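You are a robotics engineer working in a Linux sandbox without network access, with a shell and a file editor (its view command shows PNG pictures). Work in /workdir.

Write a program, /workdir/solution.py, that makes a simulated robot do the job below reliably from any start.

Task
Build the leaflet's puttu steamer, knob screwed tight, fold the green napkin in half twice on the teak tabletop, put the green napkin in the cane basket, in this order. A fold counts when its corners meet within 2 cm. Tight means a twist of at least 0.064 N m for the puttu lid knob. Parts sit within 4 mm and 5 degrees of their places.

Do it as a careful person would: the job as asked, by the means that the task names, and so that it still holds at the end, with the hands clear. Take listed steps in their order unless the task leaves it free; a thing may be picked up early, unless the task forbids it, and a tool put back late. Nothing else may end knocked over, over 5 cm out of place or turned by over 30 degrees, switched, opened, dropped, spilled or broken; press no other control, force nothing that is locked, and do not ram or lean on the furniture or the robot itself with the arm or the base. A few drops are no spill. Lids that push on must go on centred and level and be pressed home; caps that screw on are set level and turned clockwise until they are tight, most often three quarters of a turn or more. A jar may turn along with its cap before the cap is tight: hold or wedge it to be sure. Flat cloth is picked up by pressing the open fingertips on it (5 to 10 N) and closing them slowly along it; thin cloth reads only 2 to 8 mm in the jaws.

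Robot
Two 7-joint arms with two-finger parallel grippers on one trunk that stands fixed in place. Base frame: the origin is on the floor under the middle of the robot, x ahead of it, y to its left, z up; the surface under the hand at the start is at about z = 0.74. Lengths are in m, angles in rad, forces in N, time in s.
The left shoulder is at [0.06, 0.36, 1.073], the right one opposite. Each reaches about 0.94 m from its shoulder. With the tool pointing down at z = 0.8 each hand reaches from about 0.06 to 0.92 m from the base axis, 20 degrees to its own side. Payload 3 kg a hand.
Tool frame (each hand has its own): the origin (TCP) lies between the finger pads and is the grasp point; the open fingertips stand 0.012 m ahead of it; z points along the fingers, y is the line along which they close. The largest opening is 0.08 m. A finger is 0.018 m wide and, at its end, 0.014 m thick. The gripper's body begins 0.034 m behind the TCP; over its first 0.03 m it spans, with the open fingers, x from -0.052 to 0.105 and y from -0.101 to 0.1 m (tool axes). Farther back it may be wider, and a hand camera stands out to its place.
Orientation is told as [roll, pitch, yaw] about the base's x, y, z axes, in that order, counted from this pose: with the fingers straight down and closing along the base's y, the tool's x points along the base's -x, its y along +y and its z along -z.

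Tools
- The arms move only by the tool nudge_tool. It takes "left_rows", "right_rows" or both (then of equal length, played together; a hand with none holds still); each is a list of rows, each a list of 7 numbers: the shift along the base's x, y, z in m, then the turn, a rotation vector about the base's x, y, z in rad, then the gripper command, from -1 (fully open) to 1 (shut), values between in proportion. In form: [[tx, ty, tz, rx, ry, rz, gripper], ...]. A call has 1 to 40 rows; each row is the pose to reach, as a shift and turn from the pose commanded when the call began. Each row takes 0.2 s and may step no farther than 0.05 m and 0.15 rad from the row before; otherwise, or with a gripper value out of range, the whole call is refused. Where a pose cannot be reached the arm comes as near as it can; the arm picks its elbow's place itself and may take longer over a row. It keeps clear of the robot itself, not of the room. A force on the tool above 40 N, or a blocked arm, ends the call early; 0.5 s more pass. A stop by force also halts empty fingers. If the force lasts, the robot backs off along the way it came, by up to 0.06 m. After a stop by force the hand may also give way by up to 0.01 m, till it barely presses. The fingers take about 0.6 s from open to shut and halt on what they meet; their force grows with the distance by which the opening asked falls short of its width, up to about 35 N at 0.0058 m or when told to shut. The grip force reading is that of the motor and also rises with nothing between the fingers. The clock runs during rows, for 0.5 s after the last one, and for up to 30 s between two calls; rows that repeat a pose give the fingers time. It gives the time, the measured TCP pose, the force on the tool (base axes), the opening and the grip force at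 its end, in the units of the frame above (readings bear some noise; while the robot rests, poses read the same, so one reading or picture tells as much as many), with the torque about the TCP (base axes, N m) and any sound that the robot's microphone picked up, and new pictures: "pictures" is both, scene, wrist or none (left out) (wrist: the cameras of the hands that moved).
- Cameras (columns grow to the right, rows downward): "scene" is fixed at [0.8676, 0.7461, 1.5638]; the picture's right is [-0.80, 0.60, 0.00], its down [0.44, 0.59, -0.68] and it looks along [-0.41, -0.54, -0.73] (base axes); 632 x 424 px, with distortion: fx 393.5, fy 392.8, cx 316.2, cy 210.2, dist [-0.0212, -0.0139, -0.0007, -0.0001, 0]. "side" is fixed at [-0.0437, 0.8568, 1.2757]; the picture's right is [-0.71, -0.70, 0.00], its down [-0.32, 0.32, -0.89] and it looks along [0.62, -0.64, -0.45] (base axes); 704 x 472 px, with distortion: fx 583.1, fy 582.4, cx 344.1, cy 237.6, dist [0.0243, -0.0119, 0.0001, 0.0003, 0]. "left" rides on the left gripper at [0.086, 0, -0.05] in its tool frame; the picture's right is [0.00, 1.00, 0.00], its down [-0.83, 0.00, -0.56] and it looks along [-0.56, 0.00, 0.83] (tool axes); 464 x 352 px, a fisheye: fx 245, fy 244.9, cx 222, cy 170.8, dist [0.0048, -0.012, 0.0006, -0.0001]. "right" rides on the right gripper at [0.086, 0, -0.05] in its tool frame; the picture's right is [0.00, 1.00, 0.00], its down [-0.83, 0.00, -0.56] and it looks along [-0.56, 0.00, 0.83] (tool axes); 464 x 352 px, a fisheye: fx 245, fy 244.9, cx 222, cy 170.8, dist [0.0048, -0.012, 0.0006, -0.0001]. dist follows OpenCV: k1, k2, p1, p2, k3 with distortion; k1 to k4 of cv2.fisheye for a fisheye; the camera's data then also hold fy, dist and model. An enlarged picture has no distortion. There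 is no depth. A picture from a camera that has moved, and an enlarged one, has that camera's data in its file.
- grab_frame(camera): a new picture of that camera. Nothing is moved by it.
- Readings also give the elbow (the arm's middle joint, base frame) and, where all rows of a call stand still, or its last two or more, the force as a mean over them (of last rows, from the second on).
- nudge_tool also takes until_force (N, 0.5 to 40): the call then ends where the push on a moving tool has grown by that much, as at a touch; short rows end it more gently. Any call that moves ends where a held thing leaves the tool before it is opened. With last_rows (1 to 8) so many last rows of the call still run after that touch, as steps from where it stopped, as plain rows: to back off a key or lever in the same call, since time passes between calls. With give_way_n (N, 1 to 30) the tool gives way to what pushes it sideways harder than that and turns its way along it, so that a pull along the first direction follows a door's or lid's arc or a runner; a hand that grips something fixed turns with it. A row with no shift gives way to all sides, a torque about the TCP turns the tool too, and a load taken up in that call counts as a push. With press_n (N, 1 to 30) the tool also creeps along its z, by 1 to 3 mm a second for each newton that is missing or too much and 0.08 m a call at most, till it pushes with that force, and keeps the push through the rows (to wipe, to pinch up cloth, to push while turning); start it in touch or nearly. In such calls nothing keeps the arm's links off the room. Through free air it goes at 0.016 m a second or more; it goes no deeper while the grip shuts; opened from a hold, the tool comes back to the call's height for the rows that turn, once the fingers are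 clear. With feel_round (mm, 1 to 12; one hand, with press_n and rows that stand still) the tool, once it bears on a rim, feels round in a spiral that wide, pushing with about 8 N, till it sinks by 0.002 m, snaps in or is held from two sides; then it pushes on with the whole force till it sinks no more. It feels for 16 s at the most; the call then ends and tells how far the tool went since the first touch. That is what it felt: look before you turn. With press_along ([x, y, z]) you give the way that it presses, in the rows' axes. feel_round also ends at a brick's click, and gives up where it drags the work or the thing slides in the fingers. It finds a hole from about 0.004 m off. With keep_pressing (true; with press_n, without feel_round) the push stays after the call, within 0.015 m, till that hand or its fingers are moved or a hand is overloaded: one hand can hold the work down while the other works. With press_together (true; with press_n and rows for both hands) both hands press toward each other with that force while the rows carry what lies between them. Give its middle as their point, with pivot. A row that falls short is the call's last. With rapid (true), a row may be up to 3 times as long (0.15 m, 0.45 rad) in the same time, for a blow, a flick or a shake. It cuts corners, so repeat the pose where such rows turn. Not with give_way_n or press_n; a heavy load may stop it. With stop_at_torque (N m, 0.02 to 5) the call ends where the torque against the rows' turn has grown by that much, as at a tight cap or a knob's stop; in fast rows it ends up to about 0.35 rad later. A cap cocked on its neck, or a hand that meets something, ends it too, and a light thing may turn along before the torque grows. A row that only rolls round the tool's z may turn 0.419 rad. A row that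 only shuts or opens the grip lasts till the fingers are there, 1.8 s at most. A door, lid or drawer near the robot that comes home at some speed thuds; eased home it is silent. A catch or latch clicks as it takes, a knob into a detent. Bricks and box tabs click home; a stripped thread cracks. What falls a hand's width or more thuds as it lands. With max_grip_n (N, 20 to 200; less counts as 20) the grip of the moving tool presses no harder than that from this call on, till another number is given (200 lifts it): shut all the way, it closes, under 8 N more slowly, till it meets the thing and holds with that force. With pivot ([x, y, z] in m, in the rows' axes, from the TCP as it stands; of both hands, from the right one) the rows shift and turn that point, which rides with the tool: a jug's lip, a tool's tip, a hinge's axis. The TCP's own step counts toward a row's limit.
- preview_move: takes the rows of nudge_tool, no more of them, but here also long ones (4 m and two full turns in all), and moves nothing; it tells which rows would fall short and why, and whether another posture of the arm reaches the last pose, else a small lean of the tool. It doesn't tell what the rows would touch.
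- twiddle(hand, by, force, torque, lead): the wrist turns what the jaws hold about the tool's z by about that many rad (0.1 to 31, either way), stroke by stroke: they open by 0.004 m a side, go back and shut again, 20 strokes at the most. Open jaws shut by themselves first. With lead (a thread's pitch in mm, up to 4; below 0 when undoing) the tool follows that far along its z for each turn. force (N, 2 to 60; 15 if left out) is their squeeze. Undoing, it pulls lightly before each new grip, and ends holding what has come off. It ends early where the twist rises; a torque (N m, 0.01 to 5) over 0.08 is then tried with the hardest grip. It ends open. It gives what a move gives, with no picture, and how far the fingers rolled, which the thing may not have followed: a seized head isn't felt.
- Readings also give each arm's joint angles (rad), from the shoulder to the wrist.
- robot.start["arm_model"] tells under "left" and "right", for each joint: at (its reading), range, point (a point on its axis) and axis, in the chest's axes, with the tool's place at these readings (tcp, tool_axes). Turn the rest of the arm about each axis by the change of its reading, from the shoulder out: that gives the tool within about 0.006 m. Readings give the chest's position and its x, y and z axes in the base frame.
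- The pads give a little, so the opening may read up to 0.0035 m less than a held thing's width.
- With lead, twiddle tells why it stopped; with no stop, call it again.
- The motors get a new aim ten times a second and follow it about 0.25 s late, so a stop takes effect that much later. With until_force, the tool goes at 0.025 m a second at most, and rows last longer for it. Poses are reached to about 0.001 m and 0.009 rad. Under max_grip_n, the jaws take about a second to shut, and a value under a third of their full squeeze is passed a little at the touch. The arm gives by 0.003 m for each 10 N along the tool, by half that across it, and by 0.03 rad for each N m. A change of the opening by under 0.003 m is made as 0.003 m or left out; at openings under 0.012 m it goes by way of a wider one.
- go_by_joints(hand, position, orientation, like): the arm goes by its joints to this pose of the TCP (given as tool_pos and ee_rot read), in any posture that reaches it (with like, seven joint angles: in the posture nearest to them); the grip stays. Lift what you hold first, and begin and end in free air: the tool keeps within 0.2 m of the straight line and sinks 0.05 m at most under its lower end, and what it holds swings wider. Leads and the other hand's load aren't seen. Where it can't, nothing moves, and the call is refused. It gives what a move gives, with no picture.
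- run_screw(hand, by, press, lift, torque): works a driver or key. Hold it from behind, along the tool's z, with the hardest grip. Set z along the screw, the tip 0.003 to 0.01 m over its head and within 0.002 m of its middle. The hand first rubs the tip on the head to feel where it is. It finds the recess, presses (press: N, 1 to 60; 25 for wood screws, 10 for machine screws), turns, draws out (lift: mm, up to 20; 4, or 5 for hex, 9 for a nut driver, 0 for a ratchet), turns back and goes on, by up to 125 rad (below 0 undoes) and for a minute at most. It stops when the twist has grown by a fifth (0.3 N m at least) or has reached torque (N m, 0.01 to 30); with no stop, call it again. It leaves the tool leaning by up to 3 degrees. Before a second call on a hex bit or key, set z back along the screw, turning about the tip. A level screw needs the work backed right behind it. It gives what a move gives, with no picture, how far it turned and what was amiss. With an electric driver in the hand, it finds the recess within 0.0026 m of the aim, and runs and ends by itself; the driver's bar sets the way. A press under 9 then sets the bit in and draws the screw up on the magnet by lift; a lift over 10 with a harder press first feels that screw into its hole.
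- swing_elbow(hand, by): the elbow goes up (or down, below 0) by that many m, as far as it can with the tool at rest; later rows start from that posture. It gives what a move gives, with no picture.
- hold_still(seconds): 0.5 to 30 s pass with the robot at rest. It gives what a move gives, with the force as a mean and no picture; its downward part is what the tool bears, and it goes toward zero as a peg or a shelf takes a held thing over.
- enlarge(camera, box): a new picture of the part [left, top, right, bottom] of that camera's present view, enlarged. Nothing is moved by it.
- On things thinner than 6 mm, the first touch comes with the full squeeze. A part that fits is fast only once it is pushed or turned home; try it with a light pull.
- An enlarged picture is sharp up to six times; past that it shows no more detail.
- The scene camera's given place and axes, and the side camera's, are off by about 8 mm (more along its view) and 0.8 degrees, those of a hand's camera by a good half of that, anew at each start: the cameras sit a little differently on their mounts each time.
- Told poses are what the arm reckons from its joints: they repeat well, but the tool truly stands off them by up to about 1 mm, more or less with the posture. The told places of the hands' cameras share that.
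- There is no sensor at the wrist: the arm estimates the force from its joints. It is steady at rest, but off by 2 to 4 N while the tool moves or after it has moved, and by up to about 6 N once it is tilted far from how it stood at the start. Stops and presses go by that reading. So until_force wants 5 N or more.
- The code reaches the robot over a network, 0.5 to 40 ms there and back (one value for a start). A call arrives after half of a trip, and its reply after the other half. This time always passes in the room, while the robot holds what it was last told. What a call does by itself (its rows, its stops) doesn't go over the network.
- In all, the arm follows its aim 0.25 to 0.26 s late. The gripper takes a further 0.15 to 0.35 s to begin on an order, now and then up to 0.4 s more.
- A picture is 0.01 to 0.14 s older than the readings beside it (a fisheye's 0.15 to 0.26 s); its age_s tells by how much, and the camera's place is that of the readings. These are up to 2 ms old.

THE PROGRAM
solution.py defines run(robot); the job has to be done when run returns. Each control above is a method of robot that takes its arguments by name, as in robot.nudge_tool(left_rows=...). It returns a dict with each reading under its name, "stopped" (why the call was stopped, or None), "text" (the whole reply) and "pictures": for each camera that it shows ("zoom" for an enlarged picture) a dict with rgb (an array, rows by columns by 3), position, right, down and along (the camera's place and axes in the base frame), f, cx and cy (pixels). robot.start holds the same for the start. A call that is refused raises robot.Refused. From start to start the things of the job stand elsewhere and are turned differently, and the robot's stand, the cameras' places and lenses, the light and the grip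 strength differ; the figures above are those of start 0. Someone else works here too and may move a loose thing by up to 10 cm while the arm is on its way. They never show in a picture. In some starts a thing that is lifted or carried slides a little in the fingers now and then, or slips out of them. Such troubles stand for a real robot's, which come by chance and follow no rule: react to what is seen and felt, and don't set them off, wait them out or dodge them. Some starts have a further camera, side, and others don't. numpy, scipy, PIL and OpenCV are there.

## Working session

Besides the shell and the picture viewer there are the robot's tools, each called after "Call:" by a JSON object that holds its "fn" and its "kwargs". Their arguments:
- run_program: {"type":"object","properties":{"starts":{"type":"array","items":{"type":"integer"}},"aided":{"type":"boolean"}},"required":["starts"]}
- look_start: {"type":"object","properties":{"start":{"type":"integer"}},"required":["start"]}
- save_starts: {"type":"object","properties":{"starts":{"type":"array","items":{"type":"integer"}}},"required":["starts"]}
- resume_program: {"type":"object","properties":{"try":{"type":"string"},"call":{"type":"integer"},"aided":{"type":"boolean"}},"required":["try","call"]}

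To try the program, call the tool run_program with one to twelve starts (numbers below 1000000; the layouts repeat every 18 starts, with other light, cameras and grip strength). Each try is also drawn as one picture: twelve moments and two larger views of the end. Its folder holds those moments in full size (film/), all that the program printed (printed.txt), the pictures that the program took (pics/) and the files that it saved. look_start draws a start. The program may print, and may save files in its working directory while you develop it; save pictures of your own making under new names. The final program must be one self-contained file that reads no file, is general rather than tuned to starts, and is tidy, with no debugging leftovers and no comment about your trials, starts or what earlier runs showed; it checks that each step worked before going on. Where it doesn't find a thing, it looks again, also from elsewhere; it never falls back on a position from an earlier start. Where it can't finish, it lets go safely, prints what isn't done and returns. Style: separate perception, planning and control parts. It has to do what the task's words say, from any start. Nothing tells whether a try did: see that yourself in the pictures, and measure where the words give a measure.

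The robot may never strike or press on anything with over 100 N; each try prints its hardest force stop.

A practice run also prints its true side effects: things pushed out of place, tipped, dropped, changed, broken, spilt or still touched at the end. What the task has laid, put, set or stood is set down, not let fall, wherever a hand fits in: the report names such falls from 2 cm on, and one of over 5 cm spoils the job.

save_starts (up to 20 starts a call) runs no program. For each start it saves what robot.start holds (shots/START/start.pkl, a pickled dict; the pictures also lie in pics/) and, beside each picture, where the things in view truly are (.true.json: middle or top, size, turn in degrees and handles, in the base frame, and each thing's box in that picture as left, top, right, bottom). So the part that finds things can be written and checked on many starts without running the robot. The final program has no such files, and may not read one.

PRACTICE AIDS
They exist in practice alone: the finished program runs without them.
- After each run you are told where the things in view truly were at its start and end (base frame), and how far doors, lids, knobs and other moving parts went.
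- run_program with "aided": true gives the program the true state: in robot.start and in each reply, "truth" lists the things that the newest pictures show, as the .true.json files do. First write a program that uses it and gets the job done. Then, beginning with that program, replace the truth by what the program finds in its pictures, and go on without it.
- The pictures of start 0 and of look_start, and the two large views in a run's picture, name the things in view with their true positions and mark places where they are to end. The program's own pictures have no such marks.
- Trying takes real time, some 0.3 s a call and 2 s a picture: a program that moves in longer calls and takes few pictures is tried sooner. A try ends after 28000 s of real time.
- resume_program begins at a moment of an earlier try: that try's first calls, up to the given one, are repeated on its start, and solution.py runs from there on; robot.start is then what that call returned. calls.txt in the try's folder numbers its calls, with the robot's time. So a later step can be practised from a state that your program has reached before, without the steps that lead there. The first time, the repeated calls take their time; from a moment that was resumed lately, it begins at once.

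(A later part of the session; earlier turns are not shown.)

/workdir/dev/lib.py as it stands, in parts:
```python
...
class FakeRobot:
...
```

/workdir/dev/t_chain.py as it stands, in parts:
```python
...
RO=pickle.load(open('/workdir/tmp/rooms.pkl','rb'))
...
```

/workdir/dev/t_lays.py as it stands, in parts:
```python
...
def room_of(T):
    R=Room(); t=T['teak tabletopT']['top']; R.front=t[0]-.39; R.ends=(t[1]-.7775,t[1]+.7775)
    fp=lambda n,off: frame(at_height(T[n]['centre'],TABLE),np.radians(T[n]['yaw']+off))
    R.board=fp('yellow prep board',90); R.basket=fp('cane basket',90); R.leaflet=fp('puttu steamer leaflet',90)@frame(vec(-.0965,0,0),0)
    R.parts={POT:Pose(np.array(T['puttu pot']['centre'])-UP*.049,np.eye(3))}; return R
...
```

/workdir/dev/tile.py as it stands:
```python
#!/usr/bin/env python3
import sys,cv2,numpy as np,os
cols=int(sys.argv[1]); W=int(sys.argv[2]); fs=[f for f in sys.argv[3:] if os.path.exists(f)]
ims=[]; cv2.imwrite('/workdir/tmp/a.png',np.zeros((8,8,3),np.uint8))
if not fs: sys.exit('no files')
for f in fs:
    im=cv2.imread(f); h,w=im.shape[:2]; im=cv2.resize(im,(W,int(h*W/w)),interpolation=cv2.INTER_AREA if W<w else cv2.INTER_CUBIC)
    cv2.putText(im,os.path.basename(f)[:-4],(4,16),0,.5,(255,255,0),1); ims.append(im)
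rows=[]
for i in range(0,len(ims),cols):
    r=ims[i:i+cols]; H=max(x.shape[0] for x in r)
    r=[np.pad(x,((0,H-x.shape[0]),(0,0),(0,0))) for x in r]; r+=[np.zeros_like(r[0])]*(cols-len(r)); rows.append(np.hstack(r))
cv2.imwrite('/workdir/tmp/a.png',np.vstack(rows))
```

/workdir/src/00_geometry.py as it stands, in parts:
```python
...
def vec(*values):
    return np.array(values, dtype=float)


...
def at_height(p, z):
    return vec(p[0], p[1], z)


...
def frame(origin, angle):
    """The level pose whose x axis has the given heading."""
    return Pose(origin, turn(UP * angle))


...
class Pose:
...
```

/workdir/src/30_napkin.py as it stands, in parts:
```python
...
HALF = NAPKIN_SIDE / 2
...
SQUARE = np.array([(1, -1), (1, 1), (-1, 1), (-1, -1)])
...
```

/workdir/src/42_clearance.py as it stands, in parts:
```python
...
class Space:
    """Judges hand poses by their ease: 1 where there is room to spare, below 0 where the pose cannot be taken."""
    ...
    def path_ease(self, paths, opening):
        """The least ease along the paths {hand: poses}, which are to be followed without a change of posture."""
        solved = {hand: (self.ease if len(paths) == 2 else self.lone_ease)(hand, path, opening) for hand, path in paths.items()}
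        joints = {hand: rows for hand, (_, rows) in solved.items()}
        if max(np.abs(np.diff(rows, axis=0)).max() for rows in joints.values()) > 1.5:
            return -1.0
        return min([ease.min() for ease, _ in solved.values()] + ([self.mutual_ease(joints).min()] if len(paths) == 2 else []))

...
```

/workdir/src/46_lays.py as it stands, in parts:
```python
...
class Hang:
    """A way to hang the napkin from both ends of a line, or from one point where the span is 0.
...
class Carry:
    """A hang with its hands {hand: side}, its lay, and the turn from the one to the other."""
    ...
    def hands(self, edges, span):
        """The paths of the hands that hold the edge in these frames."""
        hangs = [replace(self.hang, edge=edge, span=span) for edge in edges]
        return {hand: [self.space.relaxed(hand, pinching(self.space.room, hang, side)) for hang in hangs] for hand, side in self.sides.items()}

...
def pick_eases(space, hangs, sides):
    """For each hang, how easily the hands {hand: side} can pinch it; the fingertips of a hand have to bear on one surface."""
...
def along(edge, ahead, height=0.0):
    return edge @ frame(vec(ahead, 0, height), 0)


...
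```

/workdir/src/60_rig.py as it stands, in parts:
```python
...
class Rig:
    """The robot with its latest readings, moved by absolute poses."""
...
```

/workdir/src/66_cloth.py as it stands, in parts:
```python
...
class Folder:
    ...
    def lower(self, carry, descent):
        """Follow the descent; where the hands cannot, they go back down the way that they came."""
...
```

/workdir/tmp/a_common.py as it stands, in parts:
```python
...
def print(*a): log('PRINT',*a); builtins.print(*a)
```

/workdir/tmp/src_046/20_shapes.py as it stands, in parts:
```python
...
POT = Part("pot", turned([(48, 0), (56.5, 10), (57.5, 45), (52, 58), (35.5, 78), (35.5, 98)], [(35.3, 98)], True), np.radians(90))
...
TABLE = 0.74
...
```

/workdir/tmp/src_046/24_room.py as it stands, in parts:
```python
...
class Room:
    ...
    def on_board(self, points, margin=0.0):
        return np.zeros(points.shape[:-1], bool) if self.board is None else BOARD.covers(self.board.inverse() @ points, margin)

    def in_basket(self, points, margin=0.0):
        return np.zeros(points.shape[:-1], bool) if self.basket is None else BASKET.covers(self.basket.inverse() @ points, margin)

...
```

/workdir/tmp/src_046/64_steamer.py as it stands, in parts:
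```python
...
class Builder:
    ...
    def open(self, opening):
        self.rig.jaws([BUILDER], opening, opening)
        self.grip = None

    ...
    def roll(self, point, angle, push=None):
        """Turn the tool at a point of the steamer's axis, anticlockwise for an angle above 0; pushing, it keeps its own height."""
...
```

View /workdir/tmp/a.png

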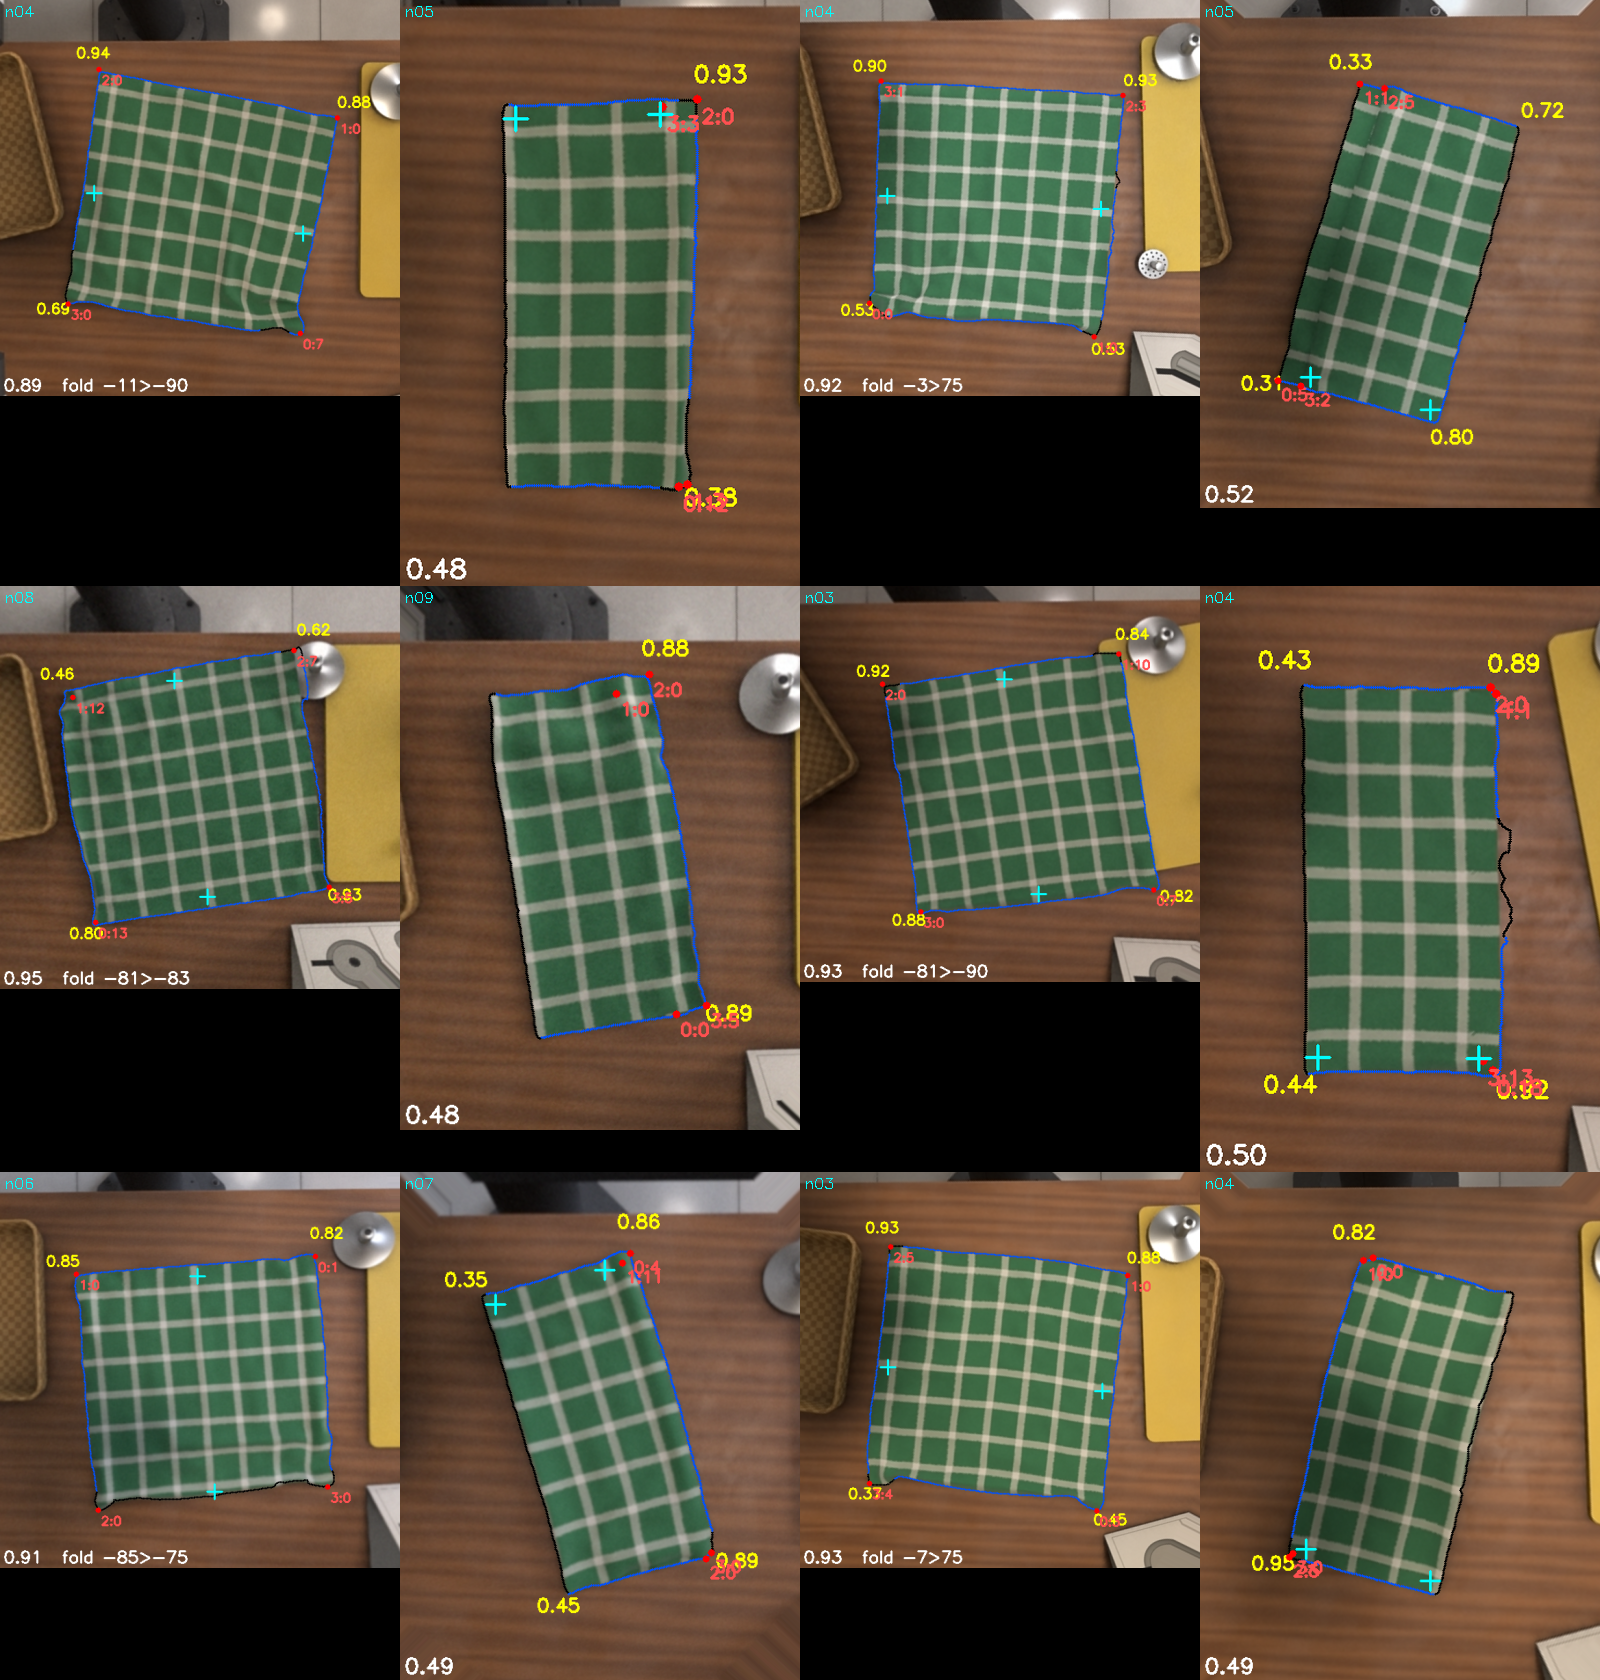

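```bash
cd /workdir; for s in 167 169 173 175 176 179; do echo == $s; grep "^LOOK\|PLAN\|PRINT" runs/053_start$s/log.txt | sed -E 's/ d \[[^]]*\]//; s/ folds 0//; s/#[0-9]+ t .*//; s/ sweep.*//; s/end \[[^]]*\] //' | tr '\n' ' ' | sed 's/LOOK/\n/g' | cut -c1-170 | head -10; echo; done
```

```text
== 167

 n01 share 0.18 0 rect [0.223 0.154]    PLAN thru span 0.122 pick 106 ang 150 
 n02 share 0.33 0 rect [0.384 0.219]    PLAN hem span 0.144 pick -75 ang -45 
 n03 share 0.45 0 rect [0.338 0.279]    PLAN hem span 0.190 pick -150 ang 150 
 n04 share 0.62 0 rect [0.341 0.307]    PLAN plough span 0.159 pick -5 ang -15 
 n05 share 0.83 1 rect [0.35  0.348] sheet 0:s91/d175/z0 1:s20/d35/z16 2:s4/d8/z8 3:s16/d20/z4   PLAN hem span 0.248 pick 171 ang 172 
 n06 share 0.92 1 rect [0.361 0.355] sheet 0:s3/d4/z7 1:s19/d45/z22 2:s3/d6/z8 3:s6/d6/z6   PLAN hem span 0.187 pick 174 ang 150 
 n07 share 0.74 0 rect [0.353 0.32 ]    PLAN hem span 0.253 pick -116 ang 172 
 n08 share 0.93 1 rect [0.358 0.35 ] sheet 0:s3/d3/z5 1:s22/d42/z14 2:s13/d17/z2 3:s13/d34/z0   PLAN thru span 0.256 pick -16 ang -75 
 n09 share 0.89 1 rect [0.364 0.35 ] sheet 0:s10/d10/z2 1:s55/d63/z1 2:s6/d8/z6 3:s11/d8/z0  

== 169

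 n01 share 0.20 0 rect [0.236 0.165]    PLAN hem span 0.140 pick 173 ang 150 
 n02 share 0.52 0 rect [0.342 0.269]    PLAN hem span 0.129 pick -19 ang -22 
 n03 share 0.57 0 rect [0.356 0.251]    PLAN hem span 0.136 pick 164 ang 158 
 n04 share 0.61 0 rect [0.366 0.233]    PLAN hem span 0.143 pick -26 ang 0 
 n05 share 0.62 0 rect [0.357 0.234]    PLAN hem span 0.126 pick -176 ang 158 
 n06 share 0.61 0 rect [0.355 0.235]    PLAN hem span 0.237 pick -109 ang 158 
 n07 share 0.92 1 rect [0.366 0.354] sheet 0:s13/d13/z0 1:s18/d32/z0 2:s5/d5/z3 3:s9/d14/z7   PLAN hem span 0.254 pick 68 ang -83 
 n08 share 0.95 1 rect [0.365 0.356] sheet 0:s8/d13/z13 1:s16/d30/z12 2:s8/d26/z7 3:s5/d5/z-5   PLAN fold span 0.317 pick -81 ang -83 
 n09 share 0.48 folds 1 1 rect [0.359 0.181]   PRINT the hands have no room for the second fold 

== 173

 n01 share 0.24 0 rect [0.251 0.171]    PLAN thru span 0.192 pick 141 ang 172 
 n02 share 0.61 0 rect [0.382 0.291]    PLAN hem span 0.240 pick -43 ang -75 
 n03 share 0.89 1 rect [0.363 0.36 ] sheet 0:s30/d54/z0 1:s26/d29/z0 2:s5/d35/z17 3:s40/d79/z0   PLAN hem span 0.308 pick -85 ang -68 
 n04 share 0.86 1 rect [0.362 0.341] sheet 0:s29/d52/z0 1:s14/d15/z0 2:s3/d2/z1 3:s63/d86/z12   PLAN hem span 0.234 pick -151 ang 120 
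 n05 share 0.84 1 rect [0.354 0.338] sheet 0:s20/d27/z0 1:s4/d3/z0 2:s13/d14/z0 3:s52/d98/z0   PLAN plough span 0.214 pick -52 ang -15 
 n06 share 0.88 1 rect [0.359 0.349] sheet 0:s16/d21/z2 1:s35/d77/z0 2:s14/d13/z0 3:s30/d45/z0   PLAN hem span 0.215 pick 167 ang 128 
 n07 share 0.86 1 rect [0.36  0.341] sheet 0:s15/d19/z1 1:s5/d5/z0 2:s11/d13/z0 3:s53/d93/z0   PLAN plough span 0.214 pick -50 ang -15 
 n08 share 0.88 1 rect [0.359 0.351] sheet 0:s18/d26/z2 1:s45/d86/z3 2:s6/d6/z1 3:s24/d42/z0   PLAN hem span 0.212 pick 166 ang 128 
 n09 share 0.87 1 rect [0.369 0.342] sheet 0:s16/d24/z0 1:s15/d25/z0 2:s10/d11/z2 3:s32/d112/z3  

== 175

 n01 share 0.19 0 rect [0.235 0.162]    PLAN thru span 0.169 pick 7 ang -15 PRINT the napkin slipped out of the fingers 
 n02 share 0.36 0 rect [0.355 0.177]    PLAN hem span 0.139 pick -124 ang 165 
 n03 share 0.64 0 rect [0.354 0.292]    PLAN hem span 0.206 pick -15 ang -60 
 n04 share 0.71 0 rect [0.368 0.297]    PLAN hem span 0.127 pick -55 ang -15 
 n05 share 0.73 0 rect [0.351 0.335]    PLAN hem span 0.242 pick 163 ang 165 
 n06 share 0.85 1 rect [0.341 0.34 ] sheet 0:s21/d41/z28 1:s43/d84/z4 2:s5/d5/z0 3:s31/d56/z0   PLAN hem span 0.250 pick -15 ang -15 
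 n07 share 0.92 1 rect [0.361 0.356] sheet 0:s8/d11/z12 1:s43/d83/z0 2:s9/d11/z0 3:s29/d56/z0   PLAN hem span 0.254 pick 165 ang 165 
 n08 share 0.91 1 rect [0.357 0.354] sheet 0:s10/d14/z13 1:s39/d73/z0 2:s6/d4/z0 3:s25/d26/z0   PLAN plough span 0.215 pick -10 ang -8 
 n09 share 0.94 1 rect [0.357 0.354] sheet 0:s5/d7/z11 1:s23/d31/z0 2:s24/d41/z0 3:s6/d8/z3  

== 176

 n01 share 0.18 0 rect [0.221 0.154]    PLAN plough span 0.179 pick -44 ang -8 
 n02 share 0.53 0 rect [0.324 0.274]    PLAN hem span 0.236 pick -112 ang 172 
 n03 share 0.82 1 rect [0.348 0.328] sheet 0:s66/d110/z0 1:s5/d2/z3 2:s7/d10/z4 3:s36/d55/z0   PLAN plough span 0.252 pick -18 ang -8 
 n04 share 0.86 1 rect [0.35  0.332] sheet 0:s30/d52/z2 1:s7/d6/z5 2:s5/d1/z0 3:s21/d32/z2   PLAN hem span 0.233 pick 171 ang 172 
 n05 share 0.88 1 rect [0.354 0.338] sheet 0:s25/d38/z11 1:s5/d3/z1 2:s7/d7/z0 3:s24/d37/z0   PLAN plough span 0.248 pick -10 ang -8 
 n06 share 0.85 1 rect [0.346 0.334] sheet 0:s35/d33/z12 1:s11/d10/z0 2:s4/d1/z0 3:s22/d33/z0   PLAN hem span 0.254 pick 175 ang 172 
 n07 share 0.88 1 rect [0.358 0.351] sheet 0:s35/d53/z10 1:s6/d3/z1 2:s2/d7/z6 3:s25/d39/z0   PLAN plough span 0.251 pick -10 ang -8 
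 n08 share 0.85 1 rect [0.346 0.332] sheet 0:s36/d54/z5 1:s12/d10/z0 2:s4/d2/z0 3:s24/d36/z0   PLAN hem span 0.253 pick 176 ang 172 
 n09 share 0.85 1 rect [0.348 0.341] sheet 0:s36/d57/z5 1:s19/d31/z0 2:s0/d9/z4 3:s22/d34/z3  

== 179

 n01 share 0.25 0 rect [0.278 0.173]    PLAN hem span 0.188 pick 177 ang 180 
 n02 share 0.49 0 rect [0.31  0.289]    PLAN hem span 0.188 pick -40 ang -15 
 n03 share 0.84 1 rect [0.349 0.34 ] sheet 0:s8/d9/z2 1:s7/d6/z0 2:s22/d45/z0 3:s77/d144/z0   PLAN plough span 0.253 pick -18 ang -8 PRINT a pinch came up empty 
 n04 share 0.85 1 rect [0.349 0.342] sheet 0:s11/d10/z0 1:s7/d6/z0 2:s16/d31/z0 3:s76/d141/z0   PLAN hem span 0.253 pick 164 ang 165 
 n05 share 0.93 1 rect [0.357 0.356] sheet 0:s9/d6/z0 1:s18/d25/z0 2:s13/d16/z0 3:s26/d44/z0   PLAN plough span 0.255 pick -106 ang 7 
 n06 share 0.91 1 rect [0.356 0.347] sheet 0:s5/d4/z1 1:s7/d3/z0 2:s11/d11/z0 3:s13/d15/z0   PLAN fold span 0.315 pick -85 ang -75 
 n07 share 0.49 folds 1 1 rect [0.36  0.182]    PLAN turnover span 0.131 splay 0.1 drag 0.04 pick -162 open side left -1.0 inset 0.034 #201 PRINT a layer stayed on the ta
 n08 share 0.49 folds 1 1 rect [0.362 0.18 ]    PLAN turnover span 0.132 splay 0.0 drag 0.04 pick 16 open side left 1.0 inset 0.034 #245 
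 n09 share 0.25 folds 2 1 rect [0.185 0.181]    PLAN stow span 0.000 pick -2 ang 2 
```

```bash
cd /workdir; python dev/tile.py 8 240 $(for s in 167 173 175 176; do ls runs/053_start$s/n0[1-8].png; done)
```

```text
(no output)
```

View /workdir/tmp/a.png

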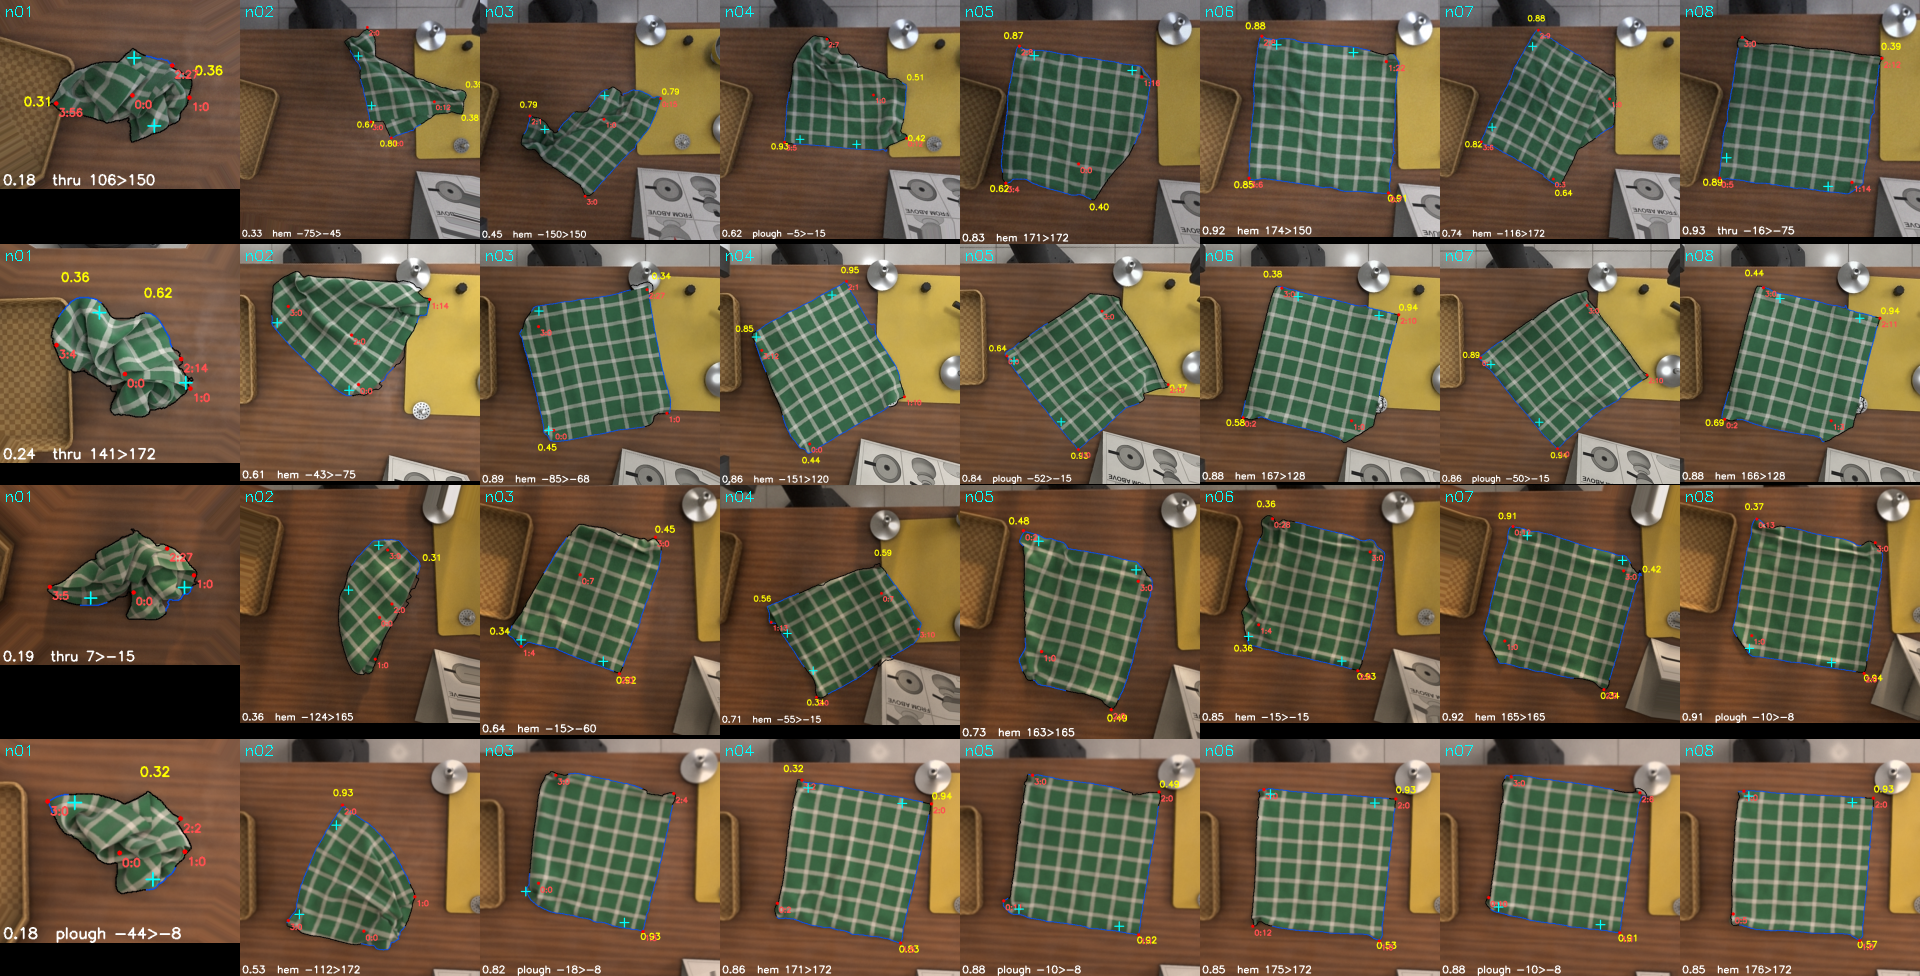

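```bash
cd /workdir; cat dev/t_chain.py; cat src/40_kinematics.py; sed -n 1,80p src/24_room.py; nproc
```

```text
# ideal planning chain per layout
exec(open('/workdir/dev/t_lays.py').read().split("if __name__")[0])
def rooms():
    out={}
    for f in sorted(glob.glob('/workdir/runs/04[2-9]_start*/')+glob.glob('/workdir/runs/03[9]_start*/')):
        k=int(f.split('start')[1][:-1])%18
        for g in sorted(glob.glob(f+'*.vw'))[::-1]:
            if k in out: break
            T=pickle.load(open(g,'rb'))['truth']
            if all(n in T for n in('teak tabletopT','yellow prep board','cane basket','puttu steamer leaflet','puttu pot')): out[k]=T
    return out
if not os.path.exists('/workdir/tmp/rooms.pkl'): pickle.dump(rooms(),open('/workdir/tmp/rooms.pkl','wb'))
RO=pickle.load(open('/workdir/tmp/rooms.pkl','rb'))
class ISheet:
    def __init__(s,f,faults=(0,0,0,0)): s.frame=f; s.faults=np.array(faults,bool)
    def place(s,c): return s.frame@np.insert(np.array(c,float),2,0,axis=-1)
    def shortfall(s,c): return np.zeros(len(c))+.003
class INap:
    def __init__(s,end,l,w):
        t=np.linspace(0,1,40,endpoint=False)[:,None]; c=np.array([(.02,-w/2,0),(.02,w/2,0),(.02-l,w/2,0),(.02-l,-w/2,0)])
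        s.outline=end@np.concatenate([c[i]+t*(c[(i+1)%4]-c[i]) for i in range(4)])
    corners_round=Napkin.corners_round
D=lambda q:np.degrees(heading(q.R[:,0]))
def show(tag,C,R):
    if C is None: return tag+' NONE'
    return '%s %.0f>%.0f(%.2f,%.2f)%s m%.1f e%.1f'%(tag,D(C.hang.edge),D(C.lay.end),C.lay.end.p[0]-R.front,C.lay.end.p[1],'P'*C.lay.plough,C.lay.merit,pick_eases(C.space,[C.hang],C.sides)[0])
def after_hem(C): return ISheet(C.lay.end@frame(vec(.013-HALF,0,0),0),(1,1,0,0))
def one(k):
    T=RO[k]; R=room_of(T); arms=Rig(FakeRobot(0)).arms; R.parts={}; site=building_site(Space(arms,R)) if 0 else None
    R.parts={POT:Pose(at_height(R.board.p+vec(.0,.25,0),TABLE),np.eye(3))}; S=Space(arms,R)
    lane=(R.basket.p[1]+R.board.p[1])/2; out=['%2d X0 %.3f lane %.2f w %.2f:'%(k,R.front,lane,R.board.p[1]-R.basket.p[1]-.255)]
    h=hang_between(vec(R.front+.12,lane-.125,0),vec(R.front+.12,lane+.125,0),HEM_HANG_LENGTH,NAPKIN_SIDE)
    C=plan_relaying(S,[h]); out.append(show('hem',C,R))
    for n in range(2):
        if C is None: break
        sh=after_hem(C); t=time.time(); F=plan_first_fold(S,sh); line=['\n     '+show('f1',F,R)+' %.0fs'%(time.time()-t)]
        if F:
            t=time.time(); F2=plan_second_fold(S,INap(F.lay.end,HALF-.005,NAPKIN_SIDE),F.lay.end,[]); line.append(show('f2',F2,R)+(' sp%.1f dr%.2f %.0fs'%(F2.hang.splay,F2.lay.run,time.time()-t) if F2 else ''))
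            if F2:
                St=plan_stowing(S,INap(along(F2.fold,-.02),HALF+.003,HALF-.005),F2.fold); line.append(show('st',St,R)+(' sp%.1f %s'%(St.hang.splay,list(St.sides)) if St else ''))
        C=plan_smoothing(S,sh,[replace(C.hang,edge=C.lay.end)]); line.append('|| '+show('hem',C,R)); out+=line
    return ' '.join(out)
if __name__=='__main__':
    import multiprocessing as mp
    ks=[int(a) for a in sys.argv[1:]] or sorted(RO)
    for r in mp.Pool(2).imap(one,ks): print(r,flush=True)
# ---------------------------------------------------------------------------
# Planning: reach
# ---------------------------------------------------------------------------

class ArmModel:
    """Forward and inverse kinematics of one arm, for many poses at once."""

    def __init__(self, model, chest):
        self.reference = np.array(model["at"])
        self.low, self.high = np.array(model["range"]).T
        self.points = chest @ np.array(model["point"])
        self.axes = unit(np.array(model["axis"]) @ chest.R.T)
        self.tool = chest @ Pose(np.array(model["tcp"]), Rotation.from_matrix(np.array(model["tool_axes"]).T).as_matrix())
        self.shoulder = self.points[0]
        self.handed = np.sign(self.axes[0, 2])

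    def azimuth(self, point):
        return heading(point - self.shoulder)

    def forward(self, joints):
        """Tool places, tool axes, and the joints' points and axes for rows of joint angles."""
        count = len(joints)
        R, p = np.tile(np.eye(3), (count, 1, 1)), np.zeros((count, 3))
        points, axes = np.empty((count, 7, 3)), np.empty((count, 7, 3))
        for j in range(7):
            points[:, j], axes[:, j] = R @ self.points[j] + p, R @ self.axes[j]
            R = R @ turn(np.outer(joints[:, j] - self.reference[j], self.axes[j]))
            p = points[:, j] - R @ self.points[j]
        return R @ self.tool.p + p, R @ self.tool.R, points, axes

    def solve(self, poses):
        """Elbow-up joint angles for the poses, and how far each keeps from the joints' ends (rad)."""
        goal_p, goal_R = np.array([q.p for q in poses]), np.array([q.R for q in poses])
        wrist = goal_p - 0.2 * goal_R[:, :, 2] - self.shoulder
        azimuth = np.arctan2(wrist[:, 1], wrist[:, 0])
        yaw = np.arctan2(-goal_R[:, 1, 0] - goal_R[:, 0, 1], goal_R[:, 1, 1] - goal_R[:, 0, 0])
        middle = (self.low + self.high) / 2
        joints = np.tile(vec(0, 0.4, 0, 2.0, 0, 0.75, 0), (len(poses), 1))
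        joints[:, 0] = self.handed * azimuth
        joints[:, 6] = middle[6] + wrap(self.handed * (azimuth - yaw) - middle[6])
        for step in range(30):
            p, R, points, axes = self.forward(joints)
            error = np.c_[goal_p - p, 0.3 * turn_vector(goal_R @ R.transpose(0, 2, 1))]
            J = np.concatenate([np.cross(axes, p[:, None] - points), 0.3 * axes], axis=2)
            J[:, 2] *= 0.0 if step < 22 else 0.5
            change = (J @ np.linalg.solve(J.transpose(0, 2, 1) @ J + 3e-4 * np.eye(6), error[..., None]))[..., 0]
            change *= np.minimum(1.0, 0.4 / np.maximum(np.abs(change).max(axis=1), 1e-9))[:, None]
            joints = np.clip(joints + change, self.low, self.high)
        room = np.minimum(joints - self.low, self.high - joints)
        room[:, 3] = np.minimum(self.high[3] - joints[:, 3], (joints[:, 3] - 0.55) / 2)
        return joints, np.where(norm(error) < 0.002, room.min(axis=1), -norm(error))

    def yaw(self, joints):
        """About how far the tool is turned round the vertical, counting whole turns."""
        return self.handed * (joints[..., 0] - joints[..., 6])


# ---------------------------------------------------------------------------
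# Perception: the table and what stands on it
# ---------------------------------------------------------------------------

@dataclass
class Room:
    """The table's front edge (x), its ends (y), and where the things on it are. Walls rise at its back and its right end."""
    front: float = 0.24
    ends: tuple = (-0.56, 1.0)
    board: Pose = None
    basket: Pose = None
    leaflet: Pose = None
    napkin: np.ndarray = field(default_factory=lambda: np.empty((0, 3)))
    parts: dict = field(default_factory=dict)

    def on_board(self, points, margin=0.0):
        return np.zeros(points.shape[:-1], bool) if self.board is None else BOARD.covers(self.board.inverse() @ points, margin)

    def in_basket(self, points, margin=0.0):
        return np.zeros(points.shape[:-1], bool) if self.basket is None else BASKET.covers(self.basket.inverse() @ points, margin)

    def floor(self, points):
        """The height of what a thing would stand on."""
        return TABLE + BOARD.size[2] * self.on_board(points) + BASKET_FLOOR * self.in_basket(points)

    def near_board_edge(self, point, distance):
        return bool(self.on_board(point, distance) and not self.on_board(point, -distance))

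    def rise(self, point):
        return point[2] - self.floor(point)

    def to_walls(self, points):
        """The distance to the nearest of the walls and the shelf."""
        x, y, z = np.moveaxis(points, -1, 0)
        return np.min([self.front + TABLE_DEPTH - x, y - self.ends[0], np.maximum(self.front + SHELF_SETBACK - x, SHELF_UNDERSIDE - z)], axis=0)

    def leaflet_points(self):
        x, y = (grid.ravel() for grid in np.meshgrid(np.linspace(0, 1, 45), np.linspace(-0.5, 0.5, 36)))
        return self.leaflet @ np.c_[LEAFLET_DEPTH * x, LEAFLET_WIDTH * y, LEAFLET_HEIGHT * (1 - np.abs(2 * x - 1))]

    def obstacles(self, without=()):
        """Points on everything that stands up from the table."""
        clouds = [pose @ part.surface for part, pose in self.parts.items() if part not in without] + [np.empty((0, 3))]
        if self.basket is not None:
            clouds.append(self.basket @ subdivided(BASKET.corners, 0.006)[0])
        if self.leaflet is not None:
            clouds.append(self.leaflet_points())
        return np.concatenate(clouds)

    def is_open_table(self, points, margin=0.0):
        """Whether the points lie over the table and before the leaflet."""
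        inside = (points[..., 0] > self.front + margin) & (points[..., 1] > self.ends[0] + margin) & (points[..., 1] < self.ends[1] - margin)
        if self.leaflet is None:
            return inside
        local = self.leaflet.inverse() @ points
        return inside & ((local[..., 0] < -margin) | (np.abs(local[..., 1]) > LEAFLET_WIDTH / 2 + margin))


def colour_cast(view):
    """How far the camera shows the teak, which fills most of the picture, off its true colour."""
    colours = view.raw_colours[(view.hidden == 0) & (view.raw_colours[..., WARMTH] > LEAST_WARMTH)]
    return (np.median(colours, axis=0) - TEAK) * (0, 1, 1)


def whole_table(view, height=TABLE):
    return Plan(view, (0.1, -1.0), (1.1, 1.1), height, 0.002)


def find_slab(slab, view, least, most):
    """The pose of the board or the basket: the patch of warm colour with a yellowness between least and most."""
    plan = whole_table(view, TABLE + slab.size[2])
    yellowness = cv2.GaussianBlur(plan.yellowness, (0, 0), 1.5)
    mask = plan.seen & (plan.warmth > LEAST_WARMTH) & (least < yellowness) & (yellowness < most)
    mask = largest_patch(plan.morph(plan.morph(mask, cv2.MORPH_OPEN, 0.014), cv2.MORPH_CLOSE, 0.02))
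    if mask.sum() * plan.step ** 2 < 0.35 * slab.size[0] * slab.size[1]:
        raise StepFailed(f"the {slab.name} is not in sight")
    pose = bounding_rectangle(plan.outline(mask))[0]
    return fit({slab: Pose(at_height(pose.p, TABLE), pose.R)}, [view], (0.03, 0.02, 0.012, 0.008, 0.005))[slab]


2
```

```bash
cd /workdir; cat > dev/t_T.py <<'EOF'
exec(open('/workdir/dev/t_chain.py').read().split("def one(k)")[0])
def one(k):
    T=RO[k]; R=room_of(T); arms=Rig(FakeRobot(0)).arms
    R.parts={POT:Pose(at_height(R.board.p+vec(.0,.25,0),TABLE),np.eye(3))}; S=Space(arms,R); out=[]
    for th in (-15,0,15):
        best=[]
        for yc in np.arange(-.1,.45,.02):
            M=frame(vec(R.front+.015+.18*(np.cos(np.radians(th))+abs(np.sin(np.radians(th)))),yc,TABLE),np.radians(th))
            sq=M@np.c_[np.concatenate([SQUARE*HALF,(SQUARE+np.roll(SQUARE,1,0))*HALF/2]),np.zeros(8)]
            if R.in_basket(sq,.005).any(): continue
            if len(best)>=3: break
            res=[]
            for way in (1,-1):
                A=M@frame(np.zeros(3),way*np.pi/2)
                for sd in (1,-1):
                    for drag in (0,.06,.12,.18):
                        sides={'left':sd,'right':-sd}; h=Hang(along(A,HALF-.014),.28,.16,.36,opening=.045,pinned=True,splay=0)
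                        e0=pick_eases(S,[h],sides)[0]
                        C=Carry(S,h,sides); ed=[along(A,HALF-.036,.03),along(A,drag,.17),along(A,-HALF+drag+.036,.02),along(A,-HALF+drag-.024,.005)]
                        strip=along(A,drag)@h.footprint
                        if e0>0 and not(R.on_board(strip,.0)|R.in_basket(strip)).any():
                            e=min(e0,S.path_ease(C.hands(ed,.28),.03))
                            if e>0: res.append((e,way,sd,drag))
            best.append('%.2f'%yc+(':%.1f/%d/%d/%.2f'%max(res) if res else ':-'))
        out.append('%3d '%th+' '.join(best[::2]))
    return '%2d X0 %.3f | '%(k,R.front)+' | '.join(out)
if __name__=='__main__':
    import multiprocessing as mp
    for r in mp.Pool(2).imap(one,sorted(RO)): print(r,flush=True)
EOF
cat dev/t_lays.py | head -12; time python dev/t_T.py
```

```text
exec(open('/workdir/dev/lib.py').read())
def room_of(T):
    R=Room(); t=T['teak tabletopT']['top']; R.front=t[0]-.39; R.ends=(t[1]-.7775,t[1]+.7775)
    fp=lambda n,off: frame(at_height(T[n]['centre'],TABLE),np.radians(T[n]['yaw']+off))
    R.board=fp('yellow prep board',90); R.basket=fp('cane basket',90); R.leaflet=fp('puttu steamer leaflet',90)@frame(vec(-.0965,0,0),0)
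    R.parts={POT:Pose(np.array(T['puttu pot']['centre'])-UP*.049,np.eye(3))}; return R
def nap(v,R):
    c=np.array(v.truth['green napkin']['corners']+v.truth['green napkin']['own_corners'])
    return Napkin(Plan(v,c.min(0)-.09,c.max(0)+.09,TABLE+.002),R.front)
src=open('/workdir/dev/dbg.py').read(); exec(src[src.index('def draw_nap'):src.index('def restore')])
if __name__=='__main__':
  os.makedirs('/workdir/tmp/pl',exist_ok=True); os.system('rm -f /workdir/tmp/pl/*')
 0 X0 0.295 | -15 0.00:- 0.04:- |   0 0.02:1.0/1/-1/0.06 0.06:0.8/-1/1/0.18 |  15 0.06:- 0.10:0.8/-1/1/0.18
 1 X0 0.345 | -15 0.16:- 0.20:- |   0 0.16:0.5/1/-1/0.18 0.20:0.8/-1/1/0.18 |  15 0.18:- 0.22:0.8/-1/1/0.18
 2 X0 0.345 | -15 0.06:- 0.10:- |   0 0.08:0.8/-1/1/0.12 0.12:0.8/-1/1/0.18 |  15 0.12:- 0.16:0.8/-1/1/0.18
 3 X0 0.295 | -15 0.02:- 0.06:- |   0 0.04:0.7/1/-1/0.12 0.08:0.7/-1/1/0.18 |  15 0.06:- 0.10:0.8/-1/1/0.18
 4 X0 0.245 | -15 0.06:0.8/-1/-1/0.12 0.10:0.8/-1/-1/0.18 |   0 0.06:1.0/1/-1/0.06 0.10:0.8/-1/1/0.18 |  15 0.08:- 0.12:0.8/-1/1/0.18
 5 X0 0.395 | -15 -0.10:- 0.20:- |   0 0.22:0.2/-1/1/0.18 0.26:0.1/-1/1/0.18 |  15 0.18:- 0.22:-
 6 X0 0.295 | -15 0.02:- 0.06:- |   0 0.02:- 0.06:0.8/-1/1/0.18 |  15 0.06:0.1/1/-1/0.06 0.10:-
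 7 X0 0.345 | -15 0.24:- 0.28:- |   0 -0.10:- -0.06:- |  15 0.26:- 0.30:-
 8 X0 0.345 | -15 0.14:- 0.18:- |   0 0.16:- 0.20:0.8/-1/1/0.18 |  15 0.18:- 0.22:0.8/-1/1/0.18
 9 X0 0.345 | -15 0.08:- 0.12:- |   0 0.08:0.4/1/-1/0.06 0.12:0.8/-1/1/0.18 |  15 0.12:- 0.16:0.8/-1/1/0.18
10 X0 0.295 | -15 0.18:- 0.22:0.1/-1/1/0.18 |   0 -0.10:- 0.20:0.6/1/-1/0.18 |  15 0.24:- 0.28:-
11 X0 0.345 | -15 -0.10:- 0.20:- |   0 -0.10:- 0.20:- |  15 -0.10:- 0.24:-
12 X0 0.245 | -15 -0.02:1.0/1/1/0.18 0.02:1.0/1/1/0.18 |   0 0.00:1.0/1/-1/0.12 0.04:1.0/1/-1/0.12 |  15 0.04:- 0.08:0.8/-1/1/0.18
13 X0 0.295 | -15 0.10:- 0.14:0.8/-1/-1/0.18 |   0 0.10:0.1/-1/1/0.12 0.14:0.8/-1/1/0.18 |  15 0.16:- 0.20:-
14 X0 0.345 | -15 0.20:- 0.24:- |   0 0.16:0.5/1/-1/0.18 0.20:0.7/-1/1/0.18 |  15 0.16:1.0/1/-1/0.18 0.20:-
15 X0 0.245 | -15 0.18:0.3/-1/1/0.12 0.22:0.4/-1/1/0.18 |   0 0.18:0.8/-1/1/0.12 0.22:1.0/-1/1/0.18 |  15 0.18:- 0.22:0.3/-1/1/0.18
16 X0 0.295 | -15 0.04:- 0.08:- |   0 0.06:0.6/1/-1/0.06 0.10:0.8/-1/1/0.18 |  15 0.08:1.0/1/-1/0.18 0.12:0.8/-1/1/0.18
17 X0 0.245 | -15 0.10:0.7/-1/-1/0.12 0.14:0.8/-1/-1/0.18 |   0 0.10:0.5/1/-1/0.06 0.14:0.8/-1/1/0.18 |  15 0.14:- 0.18:0.8/-1/1/0.18
real	0m28.913s
user	0m54.891s
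sys	0m0.231s
```

```bash
cd /workdir; for d in runs/046_*; do grep -A14 "PLAN fold" $d/log.txt | grep "PLAN fold\|^LOOK" | head -2 | sed -E 's/end \[[^]]*\] //; s/ sweep.*//; s/#[0-9]+ t .*//' | tr '\n' ' ' | sed "s/^/${d:10} /"; echo; done | grep fold
cat > dev/t_centre.py <<'EOF'
exec(open('/workdir/dev/t_lays.py').read().split("if __name__")[0])
print([k for k in globals() if 'load' in k.lower() or 'view' in k.lower()])
EOF
python dev/t_centre.py; cat dev/lib.py
```

```text
tart144  PLAN fold span 0.317 pick -7 ang -53 LOOK n05 share 0.48 folds 1 1 d [7, 20, 351, 351, 355, 355] rect [0.363 0.183]   
tart145  PLAN fold span 0.320 pick -89 ang -90 LOOK n04 share 0.47 folds 1 1 d [8, 9, 350, 350, 355, 355] rect [0.363 0.171]   
tart147  PLAN fold span 0.315 pick -90 ang -68 LOOK n05 share 0.49 folds 1 1 d [9, 11, 348, 353, 354, 360] rect [0.359 0.182]   
tart148  PLAN fold span 0.317 pick -6 ang -22 LOOK n09 share 0.48 folds 1 1 d [5, 18, 347, 349, 350, 352] rect [0.359 0.181]   
tart153  PLAN fold span 0.314 pick -89 ang -83 LOOK n08 share 0.49 folds 1 1 d [4, 9, 351, 353, 354, 357] rect [0.358 0.184]   
tart154  PLAN fold span 0.317 pick -9 ang -15 LOOK n06 share 0.46 folds 1 1 d [6, 19, 345, 348, 349, 352] rect [0.362 0.171]   
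tart156  PLAN fold span 0.312 pick -89 ang -75 LOOK n08 share 0.46 folds 1 1 d [11, 38, 339, 350, 350, 361] rect [0.359 0.18 ]   
tart160  PLAN fold span 0.320 pick -15 ang -15 LOOK n05 share 0.49 folds 1 1 d [4, 11, 347, 349, 351, 353] rect [0.362 0.18 ]   
tart161  PLAN fold span 0.319 pick -83 ang -90 LOOK n06 share 0.45 folds 1 1 d [8, 26, 343, 343, 348, 348] rect [0.363 0.17 ]   
['__loader__', 'View', 'viewpoint', 'load', 'vload']
import glob,os,pickle,json,time,sys
exec(''.join(open(f).read() for f in sorted(glob.glob('/workdir/src/*.py'))))
np.set_printoptions(precision=4,suppress=True,linewidth=170)
def start(s): return pickle.load(open(f'/workdir/shots/{s}/start.pkl','rb'))
class FakeRobot:
    Refused=Exception
    def __init__(s,n): s.start=start(n)
def load(f,mount=None):
    p=pickle.load(open(f,'rb')); v=View(p,Pose(*p['tool']),p.get('opening',.08),mount or Mount()); v.truth={t['name']+('T' if 'top' in t else ''):t for t in p.get('truth') or []}; return v
NAMES={POT:'puttu pot',NOZZLE:'steam nozzle',CUP:'puttu cup',SIEVE:'sieve disc',LID:'puttu cup lid',KNOB:'puttu lid knob'}
def middle(part,pose): return pose@vec(.0245*(part is CUP),0,part.height/2)
def draw(v,poses,k=2):
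    im=cv2.resize(v.rgb[:,:,::-1],None,fx=k,fy=k,interpolation=cv2.INTER_CUBIC)
    for m,q in poses.items():
        e=Edges(m,q,v,.001)
        for u,a in zip(v.project(q@e.points),e.agreement): cv2.circle(im,tuple(np.round((u+.5)*k-.5).astype(int)),1,(0,int(255*a),int(255*(1-a))),-1)
    return im
def vload(f):
    d=pickle.load(open(f,'rb')); v=View.__new__(View); v.mount=Mount(d.pop('error'),d.pop('cast'))
    for k,x in d.items(): setattr(v,k,Pose(*x) if k in('told','tool') else x)
    v.told=Pose(v.tool@CAMERA_MOUNT,v.told.R)
    return v
```

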